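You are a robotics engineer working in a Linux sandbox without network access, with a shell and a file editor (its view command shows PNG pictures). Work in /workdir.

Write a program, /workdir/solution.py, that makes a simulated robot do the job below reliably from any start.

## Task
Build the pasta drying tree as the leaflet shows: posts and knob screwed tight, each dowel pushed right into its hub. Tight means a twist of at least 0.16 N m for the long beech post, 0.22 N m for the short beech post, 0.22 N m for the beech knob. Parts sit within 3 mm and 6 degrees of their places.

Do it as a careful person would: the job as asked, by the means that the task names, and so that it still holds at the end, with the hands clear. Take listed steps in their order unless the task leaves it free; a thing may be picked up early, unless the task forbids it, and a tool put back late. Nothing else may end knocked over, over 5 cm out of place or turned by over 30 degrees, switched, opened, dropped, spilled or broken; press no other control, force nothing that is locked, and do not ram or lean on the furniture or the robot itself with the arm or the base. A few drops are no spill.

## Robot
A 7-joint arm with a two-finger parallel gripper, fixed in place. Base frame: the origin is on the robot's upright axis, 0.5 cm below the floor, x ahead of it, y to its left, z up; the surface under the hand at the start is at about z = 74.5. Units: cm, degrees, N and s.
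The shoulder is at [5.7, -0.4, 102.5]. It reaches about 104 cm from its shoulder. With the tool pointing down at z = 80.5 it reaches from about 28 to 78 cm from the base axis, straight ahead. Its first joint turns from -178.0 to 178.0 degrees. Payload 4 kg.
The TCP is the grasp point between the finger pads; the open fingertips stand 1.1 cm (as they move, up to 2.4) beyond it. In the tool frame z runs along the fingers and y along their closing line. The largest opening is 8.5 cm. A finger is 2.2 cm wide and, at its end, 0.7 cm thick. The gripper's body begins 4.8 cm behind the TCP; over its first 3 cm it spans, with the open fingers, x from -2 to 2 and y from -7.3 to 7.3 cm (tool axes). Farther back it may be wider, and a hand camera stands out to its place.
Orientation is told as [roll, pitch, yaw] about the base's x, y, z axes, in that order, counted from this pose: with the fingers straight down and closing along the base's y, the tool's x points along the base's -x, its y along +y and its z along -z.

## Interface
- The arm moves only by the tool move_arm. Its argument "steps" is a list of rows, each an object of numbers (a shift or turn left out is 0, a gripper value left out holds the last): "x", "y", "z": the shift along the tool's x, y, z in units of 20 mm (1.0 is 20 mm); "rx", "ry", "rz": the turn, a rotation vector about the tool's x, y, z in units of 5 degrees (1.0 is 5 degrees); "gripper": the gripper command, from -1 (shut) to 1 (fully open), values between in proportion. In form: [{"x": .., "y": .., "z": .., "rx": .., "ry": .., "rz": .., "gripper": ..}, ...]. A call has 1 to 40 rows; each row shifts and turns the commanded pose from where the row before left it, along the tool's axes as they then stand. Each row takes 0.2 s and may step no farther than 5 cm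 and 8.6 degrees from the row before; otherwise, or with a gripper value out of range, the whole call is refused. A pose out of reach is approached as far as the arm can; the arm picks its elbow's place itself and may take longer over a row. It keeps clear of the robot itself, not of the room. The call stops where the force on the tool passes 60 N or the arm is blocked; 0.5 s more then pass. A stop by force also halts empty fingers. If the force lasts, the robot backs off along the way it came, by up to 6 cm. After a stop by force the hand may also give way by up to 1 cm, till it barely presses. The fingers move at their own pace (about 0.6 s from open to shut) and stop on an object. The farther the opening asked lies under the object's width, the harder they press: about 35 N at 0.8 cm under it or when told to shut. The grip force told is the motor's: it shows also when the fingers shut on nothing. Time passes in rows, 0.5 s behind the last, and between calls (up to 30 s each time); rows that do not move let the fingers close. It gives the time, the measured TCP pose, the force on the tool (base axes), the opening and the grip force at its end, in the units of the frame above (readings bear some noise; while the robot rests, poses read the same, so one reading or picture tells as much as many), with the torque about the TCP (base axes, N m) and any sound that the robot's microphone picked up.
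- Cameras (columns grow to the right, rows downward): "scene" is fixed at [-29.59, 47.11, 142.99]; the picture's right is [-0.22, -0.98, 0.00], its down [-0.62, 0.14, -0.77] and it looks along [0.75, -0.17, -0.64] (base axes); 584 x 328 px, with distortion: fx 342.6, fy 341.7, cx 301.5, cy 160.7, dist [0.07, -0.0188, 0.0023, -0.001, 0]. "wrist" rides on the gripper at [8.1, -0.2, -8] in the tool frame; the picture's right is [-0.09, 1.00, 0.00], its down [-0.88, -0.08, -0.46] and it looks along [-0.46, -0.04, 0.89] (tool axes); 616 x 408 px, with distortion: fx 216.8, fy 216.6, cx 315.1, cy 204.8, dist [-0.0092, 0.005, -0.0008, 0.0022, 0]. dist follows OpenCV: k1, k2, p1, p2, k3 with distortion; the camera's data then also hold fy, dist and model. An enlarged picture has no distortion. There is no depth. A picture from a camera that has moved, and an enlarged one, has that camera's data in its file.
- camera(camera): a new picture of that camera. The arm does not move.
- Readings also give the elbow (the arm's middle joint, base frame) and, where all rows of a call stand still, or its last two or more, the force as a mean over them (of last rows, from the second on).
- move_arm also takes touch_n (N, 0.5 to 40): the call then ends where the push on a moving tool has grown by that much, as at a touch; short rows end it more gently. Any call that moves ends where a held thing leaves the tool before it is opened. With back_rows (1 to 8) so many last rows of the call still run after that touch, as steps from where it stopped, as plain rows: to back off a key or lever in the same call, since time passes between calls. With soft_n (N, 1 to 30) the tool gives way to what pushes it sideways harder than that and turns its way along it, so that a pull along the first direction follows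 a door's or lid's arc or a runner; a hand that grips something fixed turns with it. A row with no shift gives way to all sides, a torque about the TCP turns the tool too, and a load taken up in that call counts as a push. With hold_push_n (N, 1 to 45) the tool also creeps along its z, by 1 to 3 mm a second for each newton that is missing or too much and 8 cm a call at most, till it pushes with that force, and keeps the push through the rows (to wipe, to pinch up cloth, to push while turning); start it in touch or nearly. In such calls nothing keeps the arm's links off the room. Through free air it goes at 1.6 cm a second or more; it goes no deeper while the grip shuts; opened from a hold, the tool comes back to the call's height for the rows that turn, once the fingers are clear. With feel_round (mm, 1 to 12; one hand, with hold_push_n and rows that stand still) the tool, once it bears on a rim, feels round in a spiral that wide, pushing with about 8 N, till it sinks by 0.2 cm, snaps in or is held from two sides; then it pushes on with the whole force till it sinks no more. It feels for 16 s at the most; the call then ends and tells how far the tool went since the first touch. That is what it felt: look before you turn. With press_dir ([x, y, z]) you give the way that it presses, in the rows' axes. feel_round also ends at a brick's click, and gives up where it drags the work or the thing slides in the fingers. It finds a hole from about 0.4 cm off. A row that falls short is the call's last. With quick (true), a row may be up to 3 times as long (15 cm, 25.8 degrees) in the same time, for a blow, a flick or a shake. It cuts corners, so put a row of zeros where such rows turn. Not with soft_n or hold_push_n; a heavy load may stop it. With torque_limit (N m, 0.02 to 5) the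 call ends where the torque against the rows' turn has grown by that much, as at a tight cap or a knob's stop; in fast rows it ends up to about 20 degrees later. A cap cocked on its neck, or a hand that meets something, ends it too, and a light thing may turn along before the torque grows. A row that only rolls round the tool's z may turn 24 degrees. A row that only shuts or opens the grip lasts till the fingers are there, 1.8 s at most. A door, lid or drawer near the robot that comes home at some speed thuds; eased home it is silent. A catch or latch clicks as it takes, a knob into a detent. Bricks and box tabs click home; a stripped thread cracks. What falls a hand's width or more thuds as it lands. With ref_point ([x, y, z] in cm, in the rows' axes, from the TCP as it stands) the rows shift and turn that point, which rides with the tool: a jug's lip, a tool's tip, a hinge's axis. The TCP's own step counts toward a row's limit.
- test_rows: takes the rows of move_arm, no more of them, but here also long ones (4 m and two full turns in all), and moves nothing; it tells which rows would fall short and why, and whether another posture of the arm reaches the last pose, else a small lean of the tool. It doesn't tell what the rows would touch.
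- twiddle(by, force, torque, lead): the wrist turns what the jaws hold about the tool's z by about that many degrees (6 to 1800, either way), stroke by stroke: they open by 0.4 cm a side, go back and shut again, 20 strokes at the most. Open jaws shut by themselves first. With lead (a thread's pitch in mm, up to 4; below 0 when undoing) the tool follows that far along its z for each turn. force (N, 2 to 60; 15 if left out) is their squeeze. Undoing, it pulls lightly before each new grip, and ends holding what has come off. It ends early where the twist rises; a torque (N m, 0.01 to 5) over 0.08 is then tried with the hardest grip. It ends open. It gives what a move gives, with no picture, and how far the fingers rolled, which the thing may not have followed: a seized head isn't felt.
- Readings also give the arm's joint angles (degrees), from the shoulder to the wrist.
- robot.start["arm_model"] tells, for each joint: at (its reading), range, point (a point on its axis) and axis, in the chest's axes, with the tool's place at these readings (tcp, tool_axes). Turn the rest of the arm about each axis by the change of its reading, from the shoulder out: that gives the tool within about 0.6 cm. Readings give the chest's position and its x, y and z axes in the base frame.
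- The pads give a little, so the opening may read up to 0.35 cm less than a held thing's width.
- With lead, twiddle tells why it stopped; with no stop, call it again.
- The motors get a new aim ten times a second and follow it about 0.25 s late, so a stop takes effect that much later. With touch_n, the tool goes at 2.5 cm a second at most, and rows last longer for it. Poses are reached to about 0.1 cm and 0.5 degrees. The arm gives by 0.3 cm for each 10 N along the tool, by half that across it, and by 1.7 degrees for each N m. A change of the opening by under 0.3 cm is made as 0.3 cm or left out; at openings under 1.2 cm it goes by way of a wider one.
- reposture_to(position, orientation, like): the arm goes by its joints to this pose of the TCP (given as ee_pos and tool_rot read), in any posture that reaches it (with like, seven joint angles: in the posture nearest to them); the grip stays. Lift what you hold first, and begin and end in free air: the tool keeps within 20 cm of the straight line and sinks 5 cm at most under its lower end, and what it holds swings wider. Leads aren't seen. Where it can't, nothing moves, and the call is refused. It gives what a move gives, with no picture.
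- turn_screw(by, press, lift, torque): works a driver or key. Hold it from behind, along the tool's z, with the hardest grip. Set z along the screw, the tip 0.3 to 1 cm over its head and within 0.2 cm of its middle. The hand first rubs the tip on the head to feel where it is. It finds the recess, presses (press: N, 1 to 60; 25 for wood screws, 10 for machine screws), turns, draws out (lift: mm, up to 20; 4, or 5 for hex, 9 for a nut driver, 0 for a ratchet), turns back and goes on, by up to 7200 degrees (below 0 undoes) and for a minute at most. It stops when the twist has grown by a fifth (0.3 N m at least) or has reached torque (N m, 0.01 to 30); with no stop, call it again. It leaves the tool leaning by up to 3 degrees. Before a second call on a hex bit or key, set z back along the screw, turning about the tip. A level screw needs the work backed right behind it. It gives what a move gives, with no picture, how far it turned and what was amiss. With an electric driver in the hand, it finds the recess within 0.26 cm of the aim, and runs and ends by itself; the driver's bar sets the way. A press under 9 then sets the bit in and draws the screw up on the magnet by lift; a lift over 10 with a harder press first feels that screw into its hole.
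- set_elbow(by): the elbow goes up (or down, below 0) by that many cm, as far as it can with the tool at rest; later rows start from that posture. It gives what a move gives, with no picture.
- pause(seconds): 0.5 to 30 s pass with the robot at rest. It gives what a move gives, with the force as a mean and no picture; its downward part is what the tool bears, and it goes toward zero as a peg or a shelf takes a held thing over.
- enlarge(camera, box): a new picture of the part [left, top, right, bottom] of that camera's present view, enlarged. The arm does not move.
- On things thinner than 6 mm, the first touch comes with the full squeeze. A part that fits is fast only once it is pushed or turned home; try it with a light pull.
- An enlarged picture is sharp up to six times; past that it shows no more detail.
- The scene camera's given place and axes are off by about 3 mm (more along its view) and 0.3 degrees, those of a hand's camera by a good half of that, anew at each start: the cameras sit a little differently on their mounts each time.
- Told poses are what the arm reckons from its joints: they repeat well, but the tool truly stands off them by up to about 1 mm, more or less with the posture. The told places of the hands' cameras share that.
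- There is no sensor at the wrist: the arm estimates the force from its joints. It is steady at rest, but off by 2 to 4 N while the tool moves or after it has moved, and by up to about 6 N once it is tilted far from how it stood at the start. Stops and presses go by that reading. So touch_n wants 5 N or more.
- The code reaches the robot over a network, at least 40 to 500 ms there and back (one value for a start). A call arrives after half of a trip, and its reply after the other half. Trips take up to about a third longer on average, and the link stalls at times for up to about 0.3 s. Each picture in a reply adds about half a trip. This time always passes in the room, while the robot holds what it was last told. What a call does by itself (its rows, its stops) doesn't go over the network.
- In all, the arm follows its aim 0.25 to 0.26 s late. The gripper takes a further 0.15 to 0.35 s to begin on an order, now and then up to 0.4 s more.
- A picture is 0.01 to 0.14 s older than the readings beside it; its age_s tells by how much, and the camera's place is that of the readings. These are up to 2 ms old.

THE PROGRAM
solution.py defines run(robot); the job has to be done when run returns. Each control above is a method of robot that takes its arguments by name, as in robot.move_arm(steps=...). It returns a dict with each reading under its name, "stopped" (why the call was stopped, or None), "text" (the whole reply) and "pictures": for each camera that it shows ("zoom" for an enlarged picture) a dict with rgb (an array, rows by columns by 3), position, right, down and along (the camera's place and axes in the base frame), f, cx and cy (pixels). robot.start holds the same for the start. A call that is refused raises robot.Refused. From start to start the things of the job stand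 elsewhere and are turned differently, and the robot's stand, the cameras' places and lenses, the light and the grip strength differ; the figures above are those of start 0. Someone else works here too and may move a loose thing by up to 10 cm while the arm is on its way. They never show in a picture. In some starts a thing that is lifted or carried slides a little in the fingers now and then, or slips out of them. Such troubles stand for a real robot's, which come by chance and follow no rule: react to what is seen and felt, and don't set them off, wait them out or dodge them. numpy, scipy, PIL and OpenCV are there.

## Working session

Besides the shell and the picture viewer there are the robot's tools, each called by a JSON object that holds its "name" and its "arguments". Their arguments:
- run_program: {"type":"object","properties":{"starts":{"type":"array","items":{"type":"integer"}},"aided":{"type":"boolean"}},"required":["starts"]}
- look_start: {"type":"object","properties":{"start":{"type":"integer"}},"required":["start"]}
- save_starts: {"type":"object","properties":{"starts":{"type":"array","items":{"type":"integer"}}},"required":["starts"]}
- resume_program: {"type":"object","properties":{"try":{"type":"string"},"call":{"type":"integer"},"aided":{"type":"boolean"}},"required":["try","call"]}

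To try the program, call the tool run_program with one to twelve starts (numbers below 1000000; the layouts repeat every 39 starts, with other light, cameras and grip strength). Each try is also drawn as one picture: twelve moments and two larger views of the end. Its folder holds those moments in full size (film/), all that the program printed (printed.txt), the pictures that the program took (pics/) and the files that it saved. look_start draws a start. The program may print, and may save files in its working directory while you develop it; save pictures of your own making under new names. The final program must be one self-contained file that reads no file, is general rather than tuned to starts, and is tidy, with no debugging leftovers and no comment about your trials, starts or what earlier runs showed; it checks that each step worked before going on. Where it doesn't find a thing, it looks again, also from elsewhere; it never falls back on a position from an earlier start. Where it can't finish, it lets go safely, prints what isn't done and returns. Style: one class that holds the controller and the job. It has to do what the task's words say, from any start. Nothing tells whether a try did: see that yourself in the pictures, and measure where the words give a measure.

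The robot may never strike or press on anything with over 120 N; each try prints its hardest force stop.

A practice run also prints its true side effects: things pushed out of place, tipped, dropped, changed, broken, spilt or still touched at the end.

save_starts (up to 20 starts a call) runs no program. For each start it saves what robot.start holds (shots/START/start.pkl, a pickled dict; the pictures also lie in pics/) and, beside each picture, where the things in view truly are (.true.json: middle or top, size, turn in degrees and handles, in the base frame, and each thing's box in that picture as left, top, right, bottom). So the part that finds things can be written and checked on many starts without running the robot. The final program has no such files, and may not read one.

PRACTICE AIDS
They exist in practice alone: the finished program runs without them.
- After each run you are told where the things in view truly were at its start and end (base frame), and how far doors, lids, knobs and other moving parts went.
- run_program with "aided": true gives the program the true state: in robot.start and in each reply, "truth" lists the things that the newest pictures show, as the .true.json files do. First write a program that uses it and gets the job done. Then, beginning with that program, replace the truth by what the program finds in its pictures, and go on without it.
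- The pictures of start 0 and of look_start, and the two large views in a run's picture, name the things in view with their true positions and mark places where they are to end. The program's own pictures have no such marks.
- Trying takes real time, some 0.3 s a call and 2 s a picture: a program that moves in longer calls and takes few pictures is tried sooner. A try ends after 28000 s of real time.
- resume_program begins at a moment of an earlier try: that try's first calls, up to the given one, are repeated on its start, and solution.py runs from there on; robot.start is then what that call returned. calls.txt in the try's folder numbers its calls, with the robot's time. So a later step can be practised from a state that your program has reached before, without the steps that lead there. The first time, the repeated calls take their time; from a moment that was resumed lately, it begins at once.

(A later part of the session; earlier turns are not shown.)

```bash
cd /workdir && ls && cat dev/lib0.py && cat dev/e9.py && ls runs
```

```text
dev
pics
runs
shots
solution.py
start0
view
import numpy as np, cv2, time, pickle
from scipy.spatial.transform import Rotation as Rot
np.set_printoptions(precision=2, suppress=True, linewidth=200)
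DOWN = np.diag([-1.0, 1.0, -1.0])
UP = np.array([0,0,1.0])
def unit(v): v=np.asarray(v,float); return v/np.linalg.norm(v)
def turn(axis,deg): return Rot.from_rotvec(unit(axis)*np.radians(deg)).as_matrix()
def heading(d): return np.array([np.cos(np.radians(d)),np.sin(np.radians(d)),0])
def frame(z,x):
    z=unit(z); x=unit(x-z*(z@x)); return np.column_stack([x,np.cross(z,x),z])
class Arm:
    def __init__(s,robot):
        s.robot=robot; s.take(robot.start if 'ee_pos' in robot.start else robot.pause(seconds=0.5)); s.sync()
    def sync(s): s.cp,s.cR=s.p.copy(),s.R.copy()
    def take(s,r):
        s.last=r
        if 'ee_pos' in r:
            s.p=np.array(r['ee_pos']); s.R=Rot.from_euler('xyz',r['tool_rot'],degrees=True).as_matrix()@DOWN
            s.q=np.array(r['joint angles']); s.w=r['gripper_width']; s.F=np.array(r['contact_force'])
        return r
    def show(s,tag=''):
        r=s.last
        std=('clock','ee_pos','tool_rot','contact_force','moment','gripper_width','gripper_force','joint angles','elbow','chest','joints allow','stops so far')
        extra=[l for l in r['text'].split('\n') if not l.startswith(std)]
        print(tag,'t',r['clock'],'p',r['ee_pos'],r['tool_rot'],'F',r['contact_force'],'M',r['moment'],'w',r['gripper_width'],r['gripper_force'],'q',np.round(r['joint angles']).astype(int),r['stopped'] or '',extra or '',list(r.get('pictures',{})) or '')
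    def rows(s,poses,step=4.5,ang=8.0,grip=None):
        p,R=s.cp,s.cR; out=[]
        for p1,R1 in poses:
            rv=Rot.from_matrix(R.T@R1).as_rotvec()
            n=max(1,int(np.ceil(max(np.linalg.norm(p1-p)/step,np.degrees(np.linalg.norm(rv))/ang))))
            d=(p1-p)/n; dR=Rot.from_rotvec(rv/n).as_matrix()
            for i in range(n):
                t=R.T@d/2; a=np.degrees(rv/n)/5
                row=dict(zip(('x','y','z','rx','ry','rz'),map(float,(*t,*a))))
                if grip is not None: row['gripper']=float(np.clip(grip/4.25-1,-1,1))
                out.append(row); R=R@dR
            p=p1
        return out
    def go(s,p,R=None,step=4.5,ang=8.0,grip=None,**kw):
        R=s.cR if R is None else R; p=np.array(p,float)
        rows=s.rows([(p,R)],step,ang,grip)
        for i in range(0,len(rows),40):
            r=s.take(s.robot.move_arm(steps=rows[i:i+40],**kw))
            if r['stopped']: break
        s.cp,s.cR=p,R
        s.show('go err %s'%(s.p-p))
        if r['stopped']: s.sync()
        assert 'out of reach' not in r['text'] and 'left the' not in r['text'] and 'blocked' not in r['text']
        return r
    def grip(s,w): s.take(s.robot.move_arm(steps=[{'gripper':float(np.clip(w/4.25-1,-1,1))}])); s.show('grip')
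    def do(s,name,**kw): s.take(getattr(s.robot,name)(**kw)); s.show(name); s.sync(); return s.last
    def thing(s,name,r=None): return [t for t in (r or s.robot.start)['truth'] if t['name']==name]
    def cam(s,name='wrist'): return s.robot.camera(camera=name)
    def zoom(s,cam,P,rad):
        c=dict(s.cam0[cam])
        if cam=='wrist':
            c['position']=s.p+s.R@s.R0.T@(c['position']-s.p0)
            for k in ('right','down','along'): c[k]=s.R@s.R0.T@c[k]
        d=np.array(P)-c['position']; z=d@c['along']
        u=c['cx']+c['f']*(d@c['right'])/z; v=c['cy']+c['f']*(d@c['down'])/z; h=c['f']*rad/z
        return s.robot.enlarge(camera=cam,box=[float(x) for x in (u-h,v-h,u+h,v+h)])
    def cams(s):
        pics=s.robot.start.get('pictures',{})
        s.cam0={c:(pics[c] if c in pics else s.cam(c)['pictures'][c]) for c in ('wrist','scene')}; s.p0=s.p; s.R0=s.R

import builtins, atexit
def tail(): print('\n'*2600)

def screw(a,p,name):
    def tr():
        r=a.cam('scene'); print('   ',[(t['centre'][2],t['yaw']) for n in (name,'green hub','red hub','marble base') for t in a.thing(n,r)])
    for k in range(9):
        r=a.go(a.cp-0.06*UP,turn(UP,-179)@a.cR,torque_limit=0.25)
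        if r['stopped']:
            a.sync(); a.cR=frame(-UP,a.R[:,0]) if 0 else a.R
            tr()
            for i in range(4):
                a.go(a.cp,turn(UP,-10)@a.cR,ang=3); tr()
            a.grip(6); return
        a.grip(5.5); tr()
        a.go(a.cp,turn(UP,179)@a.cR,ang=23); a.grip(0)
def run(robot):
    a=Arm(robot); a.cams(); S=0.959; Z=73.97
    a.show=lambda t='':None
    def tr(tag):
        r=a.cam('scene'); h=a.thing('red hub',r)[0]
        d=min(a.thing('long dowel',r),key=lambda t:np.linalg.norm(H+9*o-t['centre']))
        print(tag,'depth %.2f'%(10.73-np.linalg.norm(np.subtract(d['centre'],h['centre']))),'tilt',h['tilt'],d['tilt'],'hub moved %.1f'%((H-h['centre'])@o),'F',(a.F@frame(UP,o)).round(1),'M',(np.array(a.last['moment'])@frame(UP,o)),a.thing('marble base',r)[0]['centre'])
    def about(P,Q,shift=0,**kw):
        n=max(1,int(np.ceil(np.degrees(np.linalg.norm(Rot.from_matrix(Q).as_rotvec()))/kw.get('ang',8))))
        q=Rot.from_rotvec(Rot.from_matrix(Q).as_rotvec()/n).as_matrix(); poses=[]; p,R=a.cp,a.cR
        for i in range(n):
            p=P+q@(p-P)+shift/n; P=P+shift/n; R=q@R; poses.append((p,R))
        a.take(robot.move_arm(steps=a.rows(poses,ang=8.5))); a.cp,a.cR=p,R

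    for k,(c,az,amp,rate) in enumerate((((37.5,-32.7),-87,20,8),((36.8,-35.7),-27,30,4))):
        r=a.cam('scene'); h=a.thing('red hub',r)[0]; H=np.array(h['centre']); H[2]=99.37
        az=az+(h['yaw']-az+30)%60-30
        c=min(a.thing('long dowel',r),key=lambda t:np.linalg.norm(np.subtract(t['centre'][:2],c)))['centre']
        u=heading(-12); R=frame(-UP,u); off=1.0; g=np.array(c)-off*u
        a.go(g+33*UP,R,grip=2.4); a.go(g+4*UP); a.go(g+1.0*UP,step=1); a.grip(0)
        a.go(g+4*UP,step=1)
        a.go(g+36*UP,step=2)
        o=heading(az); R=frame(-UP,o)
        p=H+o*(2.83+7.9-off)+1.1*UP
        a.go(p+1*o+10*UP,R); a.go(p+1*o,R,step=2); 
        a.go(p+0.2*o,step=0.5); tr('start')
        a.go(p-0.9*o,step=0.1); tr('in')
        for ang in [amp]+[-2*amp,2*amp]*4+[-amp]:
            r=a.cam('scene'); m=(H-a.thing('red hub',r)[0]['centre'])@o
            about(a.cp+1.0*a.cR[:,2],turn(o,ang),-o*max(0.45-m,0),ang=rate); tr('tw %d'%ang)
        r=a.cam('scene'); m=(H-a.thing('red hub',r)[0]['centre'])@o
        a.go(a.cp+m*o,step=0.1); tr('back')
        a.grip(3); tr('open')
        a.go(a.cp+10*UP)
    tail()
002_start1
004_start5
005_start5
006_start5
007_start5
008_start5
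009_start5
010_start5
011_start5
012_start5
013_start5
014_start5
015_start5
016_start5
```

View /workdir/start0/pics/000_scene.png

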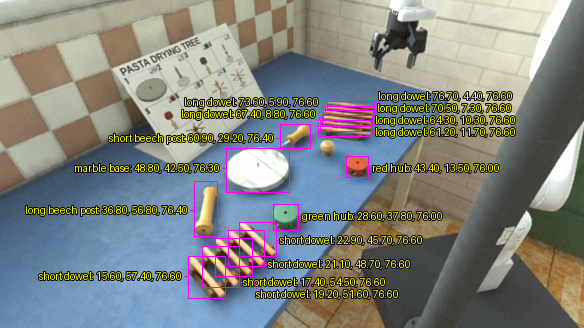

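View /workdir/start0/pics/000_wrist.png

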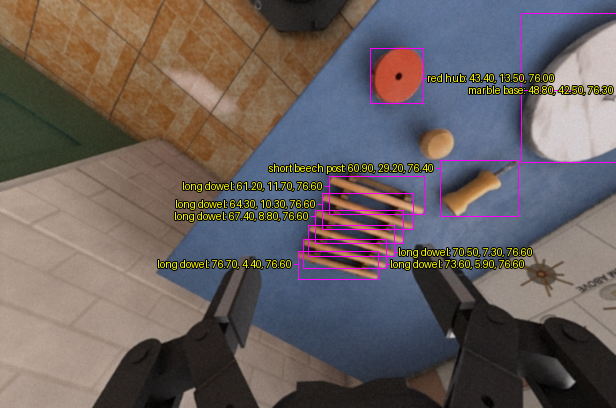

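{"name": "save_starts", "arguments": {"starts": [39,40,41,42,43,44,45,46,47,48,49,50,51,52,53,54,55,56,57,69]}}

```text
shots/39: start.pkl, pics/000_scene.true.json, pics/000_wrist.true.json
shots/40: start.pkl, pics/000_scene.true.json, pics/000_wrist.true.json
shots/41: start.pkl, pics/000_scene.true.json, pics/000_wrist.true.json
shots/42: start.pkl, pics/000_scene.true.json, pics/000_wrist.true.json
shots/43: start.pkl, pics/000_scene.true.json, pics/000_wrist.true.json
shots/44: start.pkl, pics/000_scene.true.json, pics/000_wrist.true.json
shots/45: start.pkl, pics/000_scene.true.json, pics/000_wrist.true.json
shots/46: start.pkl, pics/000_scene.true.json, pics/000_wrist.true.json
shots/47: start.pkl, pics/000_scene.true.json, pics/000_wrist.true.json
shots/48: start.pkl, pics/000_scene.true.json, pics/000_wrist.true.json
shots/49: start.pkl, pics/000_scene.true.json, pics/000_wrist.true.json
shots/50: start.pkl, pics/000_scene.true.json, pics/000_wrist.true.json
shots/51: start.pkl, pics/000_scene.true.json, pics/000_wrist.true.json
shots/52: start.pkl, pics/000_scene.true.json, pics/000_wrist.true.json
shots/53: start.pkl, pics/000_scene.true.json, pics/000_wrist.true.json
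shots/54: start.pkl, pics/000_scene.true.json, pics/000_wrist.true.json
shots/55: start.pkl, pics/000_scene.true.json, pics/000_wrist.true.json
shots/56: start.pkl, pics/000_scene.true.json, pics/000_wrist.true.json
shots/57: start.pkl, pics/000_scene.true.json, pics/000_wrist.true.json
shots/69: start.pkl, pics/000_scene.true.json, pics/000_wrist.true.json
```

```bash
cd /workdir && ls dev view && cat dev/tile.py dev/out.sh && python -c "
import json;print(json.dumps(json.load(open('shots/0/pics/000_scene.true.json')))[:1500])
import pickle
s=pickle.load(open('shots/0/start.pkl','rb'))
print({k:(v if k not in('pictures','text') else '') for k,v in s.items()})
print({k:(v if k!='rgb' else v.shape) for k,v in s['pictures']['wrist'].items()})
"
```

```text
dev:
e1.py
e2.py
e3.py
e4.py
e5.py
e6.py
e7.py
e8.py
e9.py
geo1.py
geo2.py
lib0.py
out.sh
sheet.py
stats.py
stats2.py
tile.py

view:
a.png
b.png
sheet_scene_0.png
sheet_scene_18.png
sheet_scene_27.png
sheet_scene_36.png
sheet_scene_9.png
sheet_wrist_0.png
sheet_wrist_18.png
sheet_wrist_27.png
sheet_wrist_36.png
sheet_wrist_9.png
import sys, cv2, numpy as np
# tile.py out cols scale files...
out,cols,sc=sys.argv[1],int(sys.argv[2]),float(sys.argv[3])
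ims=[]
for f in sys.argv[4:]:
    im=cv2.imread(f)
    im=cv2.resize(im,None,fx=sc,fy=sc,interpolation=cv2.INTER_CUBIC if sc>1 else cv2.INTER_AREA)
    cv2.putText(im,f.split('/')[-1][:-4],(3,12),0,0.45,(0,255,255),1)
    ims.append(im)
h=max(i.shape[0] for i in ims); w=max(i.shape[1] for i in ims)
ims=[cv2.copyMakeBorder(i,0,h-i.shape[0],0,w-i.shape[1],0) for i in ims]
while len(ims)%cols: ims.append(np.zeros_like(ims[0]))
cv2.imwrite(out,np.vstack([np.hstack(ims[i:i+cols]) for i in range(0,len(ims),cols)]))
date; D=$(ls -d /workdir/runs/* | tail -1); echo $D; grep . $D/printed.txt | sed "s/; the commanded pose.*//; s/\['mean force/[mean/" | cut -c1-${1:-230}
{"time_s": 0.0, "things": [{"name": "marble base", "centre": [48.8, 42.5, 76.3], "size": [18.2, 18.2, 3.6], "yaw": -65.0, "tilt": 0, "foot_top_z": [74.5, 78.2], "box": [226, 148, 289, 192]}, {"name": "green hub", "centre": [28.6, 37.8, 76.0], "size": [6.3, 6.3, 3.0], "yaw": 122.0, "tilt": 0, "foot_top_z": [74.5, 77.5], "box": [273, 204, 298, 230]}, {"name": "short dowel", "centre": [15.6, 57.4, 76.6], "size": [1.3, 1.3, 12.3], "yaw": -58.0, "tilt": 90, "foot_top_z": [75.9, 77.4], "box": [188, 256, 225, 298]}, {"name": "short dowel", "centre": [17.4, 54.5, 76.6], "size": [1.3, 1.3, 12.3], "yaw": -58.0, "tilt": 90, "foot_top_z": [75.9, 77.4], "box": [202, 246, 239, 287]}, {"name": "short dowel", "centre": [19.2, 51.6, 76.6], "size": [1.3, 1.3, 12.3], "yaw": -58.0, "tilt": 90, "foot_top_z": [75.9, 77.4], "box": [215, 238, 252, 276]}, {"name": "short dowel", "centre": [21.1, 48.7, 76.6], "size": [1.3, 1.3, 12.3], "yaw": -58.0, "tilt": 90, "foot_top_z": [75.9, 77.4], "box": [228, 230, 264, 266]}, {"name": "short dowel", "centre": [22.9, 45.7, 76.6], "size": [1.3, 1.3, 12.3], "yaw": -58.0, "tilt": 90, "foot_top_z": [75.9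, 77.4], "box": [239, 222, 276, 256]}, {"name": "red hub", "centre": [43.4, 13.5, 76.0], "size": [6.2, 6.3, 3.0], "yaw": 21.0, "tilt": 0, "foot_top_z": [74.5, 77.5], "box": [346, 156, 368, 177]}, {"name": "long dowel", "centre": [61.2, 11.7, 76.6], "size": [1.3, 1.3, 17.7], "yaw": -25.0, "tilt": 90, "foot_top_z": [75.9, 77.4], "box": [318, 126, 371, 136]}, {"name": 
{'stopped': None, 'text': '', 'clock': 0.0, 'ee_pos': [52.61, 2.68, 102.74], 'tool_rot': [0.0, 0.0, 0.1], 'contact_force': [0.0, 0.0, 0.0], 'moment': [0.0, 0.0, 0.0], 'gripper_width': 8.53, 'gripper_force': 0.1, 'joint angles': [-33.6, 37.7, -67.9, 79.9, 34.7, 84.9, 147.3], 'elbow': [26.6, -14.79, 136.12], 'chest position': [0.01, 0.0, 102.47], 'chest axes': [[1.0, 0.0004, 0.0], [-0.0004, 1.0, 0.0], [0.0, 0.0, 1.0]], 'pictures': '', 'arm_model': {'at': [-33.59, 37.73, -67.9, 79.93, 34.7, 84.9, 147.29], 'range': [[-175.0, 175.0], [-126.0, 126.0], [-175.0, 175.0], [2.0, 145.0], [-175.0, 175.0], [-117.0, 117.0], [-175.0, 175.0]], 'point': [[6.0, 0.0, -12.84], [5.7, -0.45, 0.0], [16.08, -8.1, 16.64], [26.54, -14.77, 33.64], [43.75, -3.08, 32.16], [52.62, 2.64, 31.22], [52.61, 2.66, 14.47]], 'axis': [[0.0, 0.0, 1.0], [0.5532, 0.833, 0.0], [-0.5098, 0.3386, -0.7909], [-0.4023, 0.7188, 0.567], [-0.8378, -0.5387, 0.0885], [-0.5408, 0.8411, 0.0], [-0.0004, -0.0002, 1.0]], 'slides': [False, False, False, False, False, False, False], 'tcp': [52.62, 2.66, 0.27], 'tool_axes': [[-1.0, -0.0005, -0.0004], [-0.0005, 1.0, 0.0002], [0.0004, 0.0002, -1.0]]}}
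{'position': array([ 44.51,   2.33, 110.73]), 'right': array([0.0855, 0.9963, 0.002 ]), 'down': array([ 0.8827, -0.0768,  0.4637]), 'along': array([ 0.4621, -0.0378, -0.886 ]), 'f': 216.8, 'cx': 315.1, 'cy': 204.8, 'fy': 216.6, 'dist': array([-0.0092,  0.005 , -0.0008,  0.0022,  0.    ]), 'model': 'radial', 'age_s': 0.106, 'rgb': (408, 616, 3)}
```

```bash
cd /workdir && cat > dev/cmp.py <<'E'
import json,pickle,numpy as np
def th(k):
    o={}
    for c in('scene','wrist'):
        for t in json.load(open(f'shots/{k}/pics/000_{c}.true.json'))['things']:
            o.setdefault(t['name'],t)
    return o
for k in list(range(39,58))+[69]:
    a,b=th(k-39),th(k)
    s0=pickle.load(open(f'shots/{k-39}/start.pkl','rb'));s1=pickle.load(open(f'shots/{k}/start.pkl','rb'))
    print(k,' | '.join(f"{n[:7]} {np.round(np.subtract(b[n]['centre'],a[n]['centre']),1)} {b[n]['yaw']-a[n]['yaw']:.0f} t{b[n]['tilt']}" for n in('marble base','green hub','long beech post','short beech post') if n in a and n in b), a['marble base']['size'][0],b['marble base']['size'][0], np.round(np.subtract(s1['ee_pos'],s0['ee_pos']),1), np.round(s1['pictures']['scene']['position']-s0['pictures']['scene']['position']), s0['pictures']['wrist']['f'], s1['pictures']['wrist']['f'])
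E
python dev/cmp.py
cat > dev/plan_view.py <<'E'
import json,pickle,numpy as np,cv2,sys
def th(k):
    o=[]
    for c in('scene','wrist'):
        for t in json.load(open(f'shots/{k}/pics/000_{c}.true.json'))['things']:
            if not any(u['name']==t['name'] and np.allclose(u['centre'],t['centre'],atol=.5) for u in o): o.append(t)
    return o
ims=[]
for k in range(39):
    im=np.full((300,240,3),255,np.uint8); sc=1.7
    P=lambda p:(int(120-p[1]*sc*0.8),int(230-p[0]*sc*0.8))
    s=pickle.load(open(f'shots/{k}/start.pkl','rb'))
    for r in(30,50,70): cv2.circle(im,P((6,0)),int(r*sc*.8),(220,220,220),1)
    for t in th(k):
        n=t['name'];c=np.array(t['centre'])
        if 'dowel' in n or 'post' in n:
            a=np.radians(t['yaw']+90);d=np.array([np.cos(a),np.sin(a),0])*t['size'][2]/2
            cv2.line(im,P(c-d),P(c+d),(0,120,200) if 'dowel' in n else (0,60,120),1 if 'dowel' in n else 3)
        elif 'hub' in n: cv2.circle(im,P(c),4,(0,0,255) if 'red' in n else (0,160,0),-1)
        elif 'base' in n: cv2.circle(im,P(c),int(8.5*sc*.8),(100,100,100),1)
        else: cv2.circle(im,P(c),2,(255,0,255),1); print(k,n)
    cv2.circle(im,P(s['ee_pos']),3,(255,0,0),1)
    cv2.circle(im,P(s['pictures']['scene']['position']),3,(255,0,255),-1)
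    cv2.putText(im,str(k),(3,112),0,.5,(0,0,0))
    ims.append(im[100:])
ims.append(ims[0]*0)
cv2.imwrite('view/plan.png',np.vstack([np.hstack(ims[i:i+8]) for i in range(0,40,8)]))
E
python dev/plan_view.py
```

```text
39 marble  [0. 0. 0.] 0 t0 | green h [0. 0. 0.] 0 t0 | long be [0. 0. 0.] 0 t91 | short b [0. 0. 0.] 0 t92 18.2 18.2 [  0.9 -12.2   0. ] [ -5. -12.  -5.] 216.8 224.4
40 marble  [0. 0. 0.] 0 t0 | green h [0. 0. 0.] 0 t0 | long be [0. 0. 0.] 0 t91 | short b [0. 0. 0.] 0 t92 17.6 17.6 [-18.5   4.1   0.7] [-24.  -9.  37.] 209.5 195.9
41 marble  [0. 0. 0.] 0 t0 | green h [0. 0. 0.] 0 t0 | long be [0. 0. 0.] 0 t91 | short b [ 0.  -0.1  0. ] 0 t92 15.8 15.8 [-8.8  8.7  1.8] [10. -8. 14.] 201.1 212.4
42 marble  [0. 0. 0.] 0 t0 | green h [0. 0. 0.] 0 t0 | long be [0. 0. 0.] 0 t91 | short b [0. 0. 0.] 0 t92 17.6 17.6 [ 5.1 41.6  2.9] [-67.  49.  22.] 266.5 224.0
43 marble  [0. 0. 0.] 0 t0 | green h [0. 0. 0.] 0 t0 | long be [0.  0.1 0. ] 0 t91 | short b [0. 0. 0.] 0 t92 16.1 16.1 [-3.8  4.8  2.8] [ 87. -62.  -6.] 201.7 257.8
44 marble  [0. 0. 0.] 0 t0 | green h [0. 0. 0.] 0 t0 | long be [0. 0. 0.] 0 t91 | short b [0. 0. 0.] 0 t92 16.3 16.3 [ -3.3 -18.7  -2.3] [ 18. 124.  -7.] 191.5 177.2
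45 marble  [0. 0. 0.] 0 t0 | green h [0. 0. 0.] 0 t0 | long be [0. 0. 0.] 0 t91 | short b [0. 0. 0.] 0 t92 17.3 17.3 [19.6 22.   6.7] [28. 12.  7.] 240.3 217.3
46 marble  [0. 0. 0.] 0 t0 | green h [0. 0. 0.] 0 t0 | long be [0. 0. 0.] 0 t91 | short b [0. 0. 0.] 0 t92 16.6 16.6 [ -3.  -62.2  -0.8] [-21. 114. -21.] 177.3 216.9
47 marble  [0. 0. 0.] 0 t0 | green h [0. 0. 0.] 0 t0 | long be [0. 0. 0.] 0 t91 | short b [0. 0. 0.] 0 t92 17.2 17.2 [1.6 4.6 0.7] [ 28. -28. -10.] 228.2 261.2
48 marble  [0. 0. 0.] 0 t0 | green h [0. 0. 0.] 0 t0 | long be [0. 0. 0.] 0 t91 | short b [0. 0. 0.] 0 t92 16.6 16.6 [-45.8  31.8   5.3] [ 80. -96.  45.] 217.6 165.2
49 marble  [0. 0. 0.] 0 t0 | green h [0. 0. 0.] 0 t0 | long be [0. 0. 0.] 0 t91 | short b [0. 0. 0.] 0 t92 17.2 17.2 [ 34.8 -16.1  -7.8] [ 8. -1. -2.] 216.6 205.9
50 marble  [-0.1  0.   0. ] 0 t0 | green h [-0.1  0.   0. ] 0 t0 | long be [0. 0. 0.] 0 t91 | short b [0. 0. 0.] 0 t92 17.2 17.2 [ 9.8 -4.9  2.9] [ 13. -12.  39.] 254.3 231.3
51 marble  [0. 0. 0.] 0 t0 | green h [0. 0. 0.] 0 t0 | long be [0. 0. 0.] 0 t91 | short b [0. 0. 0.] 0 t92 17.2 17.2 [  2.4 -14.2  -1.4] [-143.   77.    1.] 190.6 226.5
52 marble  [0. 0. 0.] 0 t0 | green h [0. 0. 0.] 0 t0 | long be [0. 0. 0.] 0 t91 | short b [0. 0. 0.] 0 t92 17.4 17.4 [  9.9 -11.6   2.2] [-48.  -7.  11.] 172.5 181.6
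53 marble  [0. 0. 0.] 0 t0 | green h [0. 0. 0.] 0 t0 | long be [0. 0. 0.] 0 t91 | short b [0. 0. 0.] 0 t92 17.8 17.8 [ 30.6 -15.3  -2.2] [ 14.  46. -12.] 206.8 257.1
54 marble  [0. 0. 0.] 0 t0 | green h [0. 0. 0.] 0 t0 | long be [0. 0. 0.] 0 t91 | short b [0. 0. 0.] 0 t92 16.0 16.0 [  7.2 -18.   -0.8] [38. -7. -9.] 201.7 203.7
55 marble  [0. 0. 0.] 0 t0 | green h [0. 0. 0.] 0 t0 | long be [0. 0. 0.] 0 t91 | short b [0. 0. 0.] 0 t92 17.4 17.4 [5.3 6.2 2.7] [146. -98. -40.] 195.3 189.5
56 marble  [0. 0. 0.] 0 t0 | green h [0. 0. 0.] 0 t0 | long be [0. 0. 0.] 0 t91 | short b [0. 0. 0.] 0 t92 18.2 18.2 [ 22.1 -15.4  -2.2] [-69. 121. -42.] 241.6 216.1
57 marble  [0. 0. 0.] 0 t0 | green h [0. 0. 0.] 0 t0 | long be [0. 0. 0.] 0 t91 | short b [0. 0. 0.] 0 t92 18.2 18.2 [-25.4  14.7  -0.9] [102. -66.  -2.] 220.5 219.5
69 marble  [0. 0. 0.] 0 t0 | green h [0. 0. 0.] 0 t0 | long be [0. 0. 0.] 0 t0 | short b [0. 0. 0.] 0 t92 15.8 15.8 [ 15.2 -27.7  -4.7] [-86.  67.  -5.] 211.4 191.3
```

View /workdir/view/plan.png

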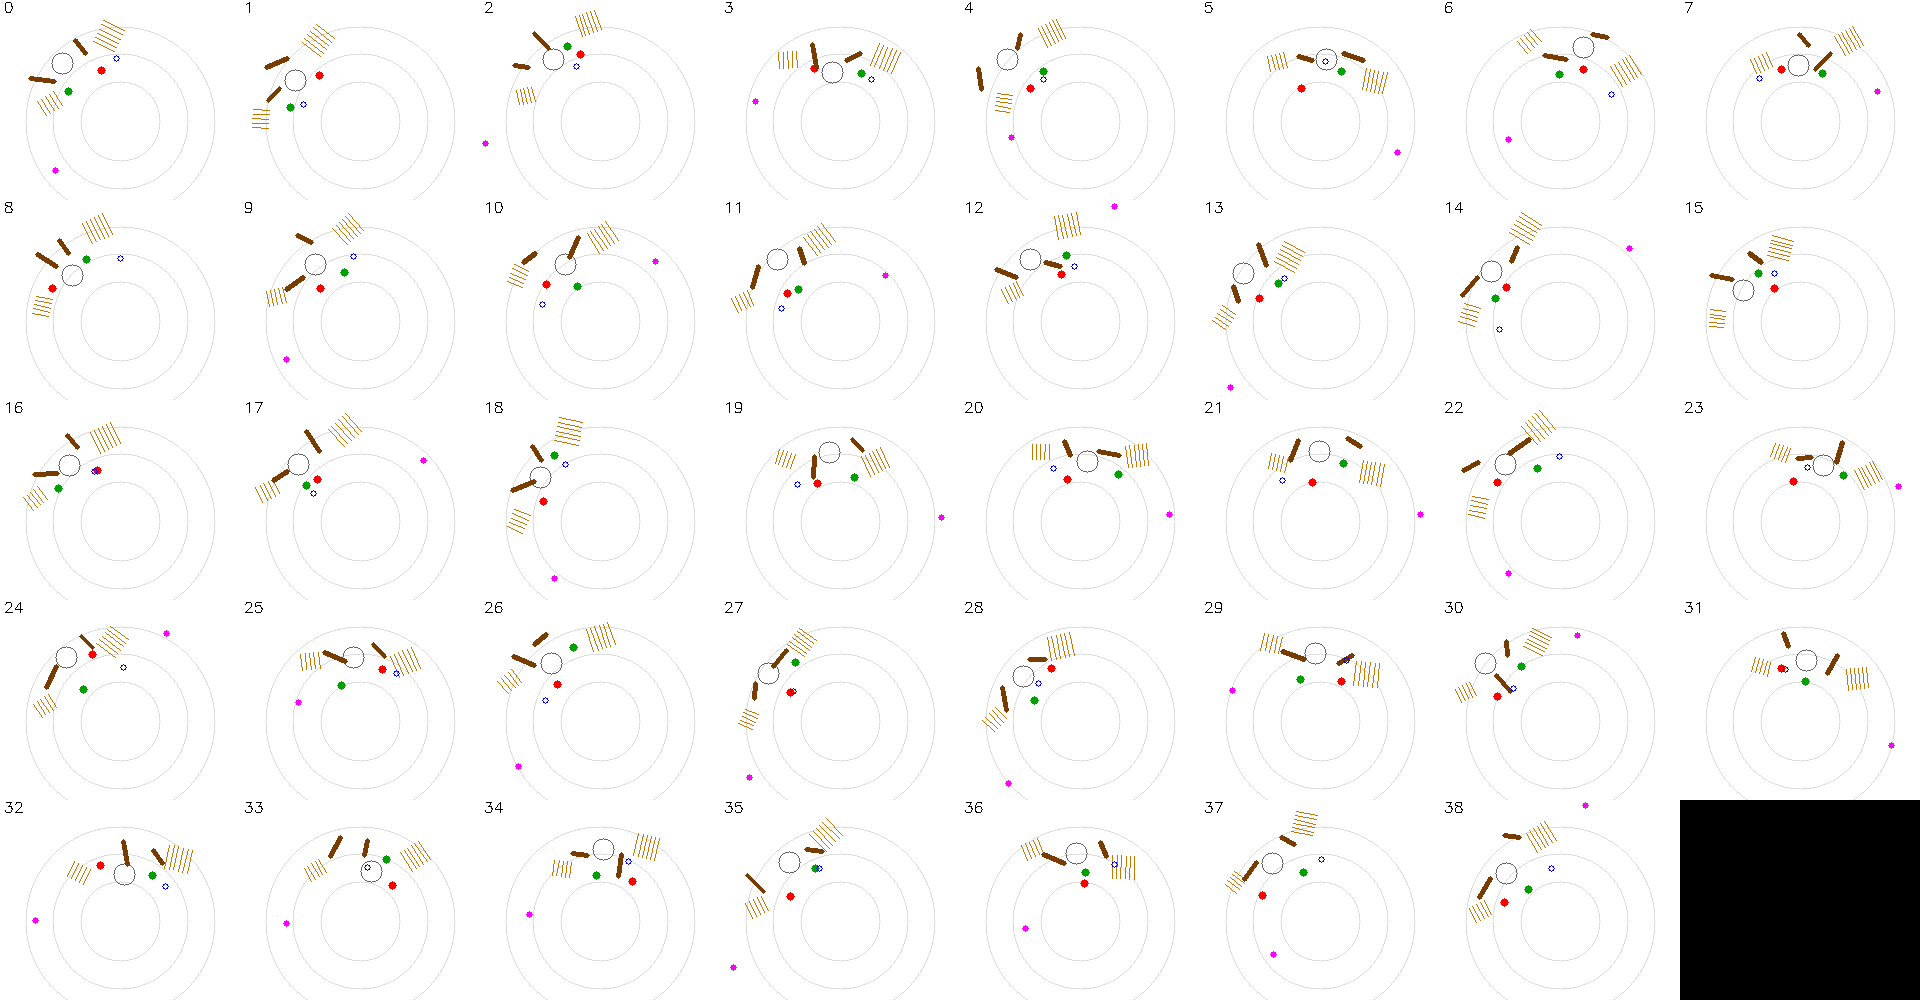

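```bash
cd /workdir && ls runs/013_start5/pics | grep png | tr '\n' ' ' | cut -c1-1500; echo; ls runs/010_start5/pics | grep png | grep -v scene | tr '\n' ' '; echo; for f in $(ls runs/010_start5/pics/*zoom.json | head -3) $(ls runs/010_start5/pics/*wrist.json | head -2); do echo $f; cat $f | tr -d ' \n'; echo; done
```

```text
210_wrist.png 211_scene.png 217_zoom.png 219_zoom.png 221_zoom.png 223_zoom.png 225_zoom.png 227_zoom.png 233_zoom.png 237_wrist.png 241_wrist.png 242_zoom.png 243_zoom.png 245_zoom.png 247_zoom.png 249_zoom.png 251_zoom.png 253_zoom.png 256_zoom.png 258_zoom.png 260_zoom.png 262_zoom.png 264_zoom.png 266_zoom.png 268_zoom.png 

066_wrist.png 070_zoom.png 075_wrist.png 080_wrist.png 081_zoom.png 082_zoom.png 085_zoom.png 087_zoom.png 089_zoom.png 091_zoom.png 093_zoom.png 095_zoom.png 097_zoom.png 100_zoom.png 102_zoom.png 104_zoom.png 106_zoom.png 108_zoom.png 
runs/010_start5/pics/070_zoom.json
{"position":[54.82,26.14,94.09],"right":[0.1065,-0.9943,-0.0097],"down":[-0.8605,-0.0971,0.5001],"along":[-0.4983,-0.0449,-0.8659],"f":380.6,"cx":298.6,"cy":372.3,"age_s":0.1}
runs/010_start5/pics/081_zoom.json
{"position":[55.64,-23.81,98.97],"right":[-0.9958,-0.0922,-0.0073],"down":[-0.0836,0.8635,0.4973],"along":[-0.0395,0.4957,-0.8675],"f":1119.0,"cx":171.4,"cy":-441.6,"age_s":0.092}
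runs/010_start5/pics/082_zoom.json
{"position":[-16.41,-56.65,146.42],"right":[0.5962,-0.8029,0.0],"down":[-0.5296,-0.3932,-0.7516],"along":[0.6034,0.4481,-0.6596],"f":4710.0,"cx":177.1,"cy":750.0,"age_s":0.111}
runs/010_start5/pics/066_wrist.json
{"position":[59.63,-4.79,108.95],"right":[-0.1203,-0.9927,-0.0112],"down":[-0.8614,0.0988,0.4981],"along":[-0.4934,0.0695,-0.867],"f":191.5,"cx":321.8,"cy":209.5,"fy":191.2,"dist":[-0.0052,-0.0006,0.0004,0.0011,0],"model":"radial","age_s":0.08}
runs/010_start5/pics/075_wrist.json
{"position":[60.66,27.49,85.44],"right":[0.1068,-0.9943,-0.0102],"down":[-0.8605,-0.0975,0.5001],"along":[-0.4982,-0.0447,-0.866],"f":191.5,"cx":321.8,"cy":209.5,"fy":191.2,"dist":[-0.0052,-0.0006,0.0004,0.0011,0],"model":"radial","age_s":0.111}
```

```bash
cd /workdir && python dev/tile.py view/a.png 3 1 runs/010_start5/pics/{070_zoom,075_wrist,080_wrist,081_zoom,082_zoom}.png runs/013_start5/pics/{241_wrist,242_zoom,243_zoom,210_wrist}.png; python -c "
import cv2,glob
for f in sorted(glob.glob('runs/005_start5/pics/*.png')): print(f[-14:],cv2.imread(f).shape)"
```

```text
/000_scene.png (328, 584, 3)
/000_wrist.png (408, 616, 3)
/004_wrist.png (408, 616, 3)
s/005_zoom.png (411, 616, 3)
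/007_wrist.png (408, 616, 3)
s/008_zoom.png (411, 616, 3)
/011_wrist.png (408, 616, 3)
s/012_zoom.png (411, 616, 3)
/014_wrist.png (408, 616, 3)
s/015_zoom.png (411, 616, 3)
/023_wrist.png (408, 616, 3)
s/024_zoom.png (327, 584, 3)
/027_wrist.png (408, 616, 3)
s/028_zoom.png (327, 584, 3)
/030_wrist.png (408, 616, 3)
s/031_zoom.png (327, 584, 3)
/033_wrist.png (408, 616, 3)
s/034_zoom.png (327, 584, 3)
```

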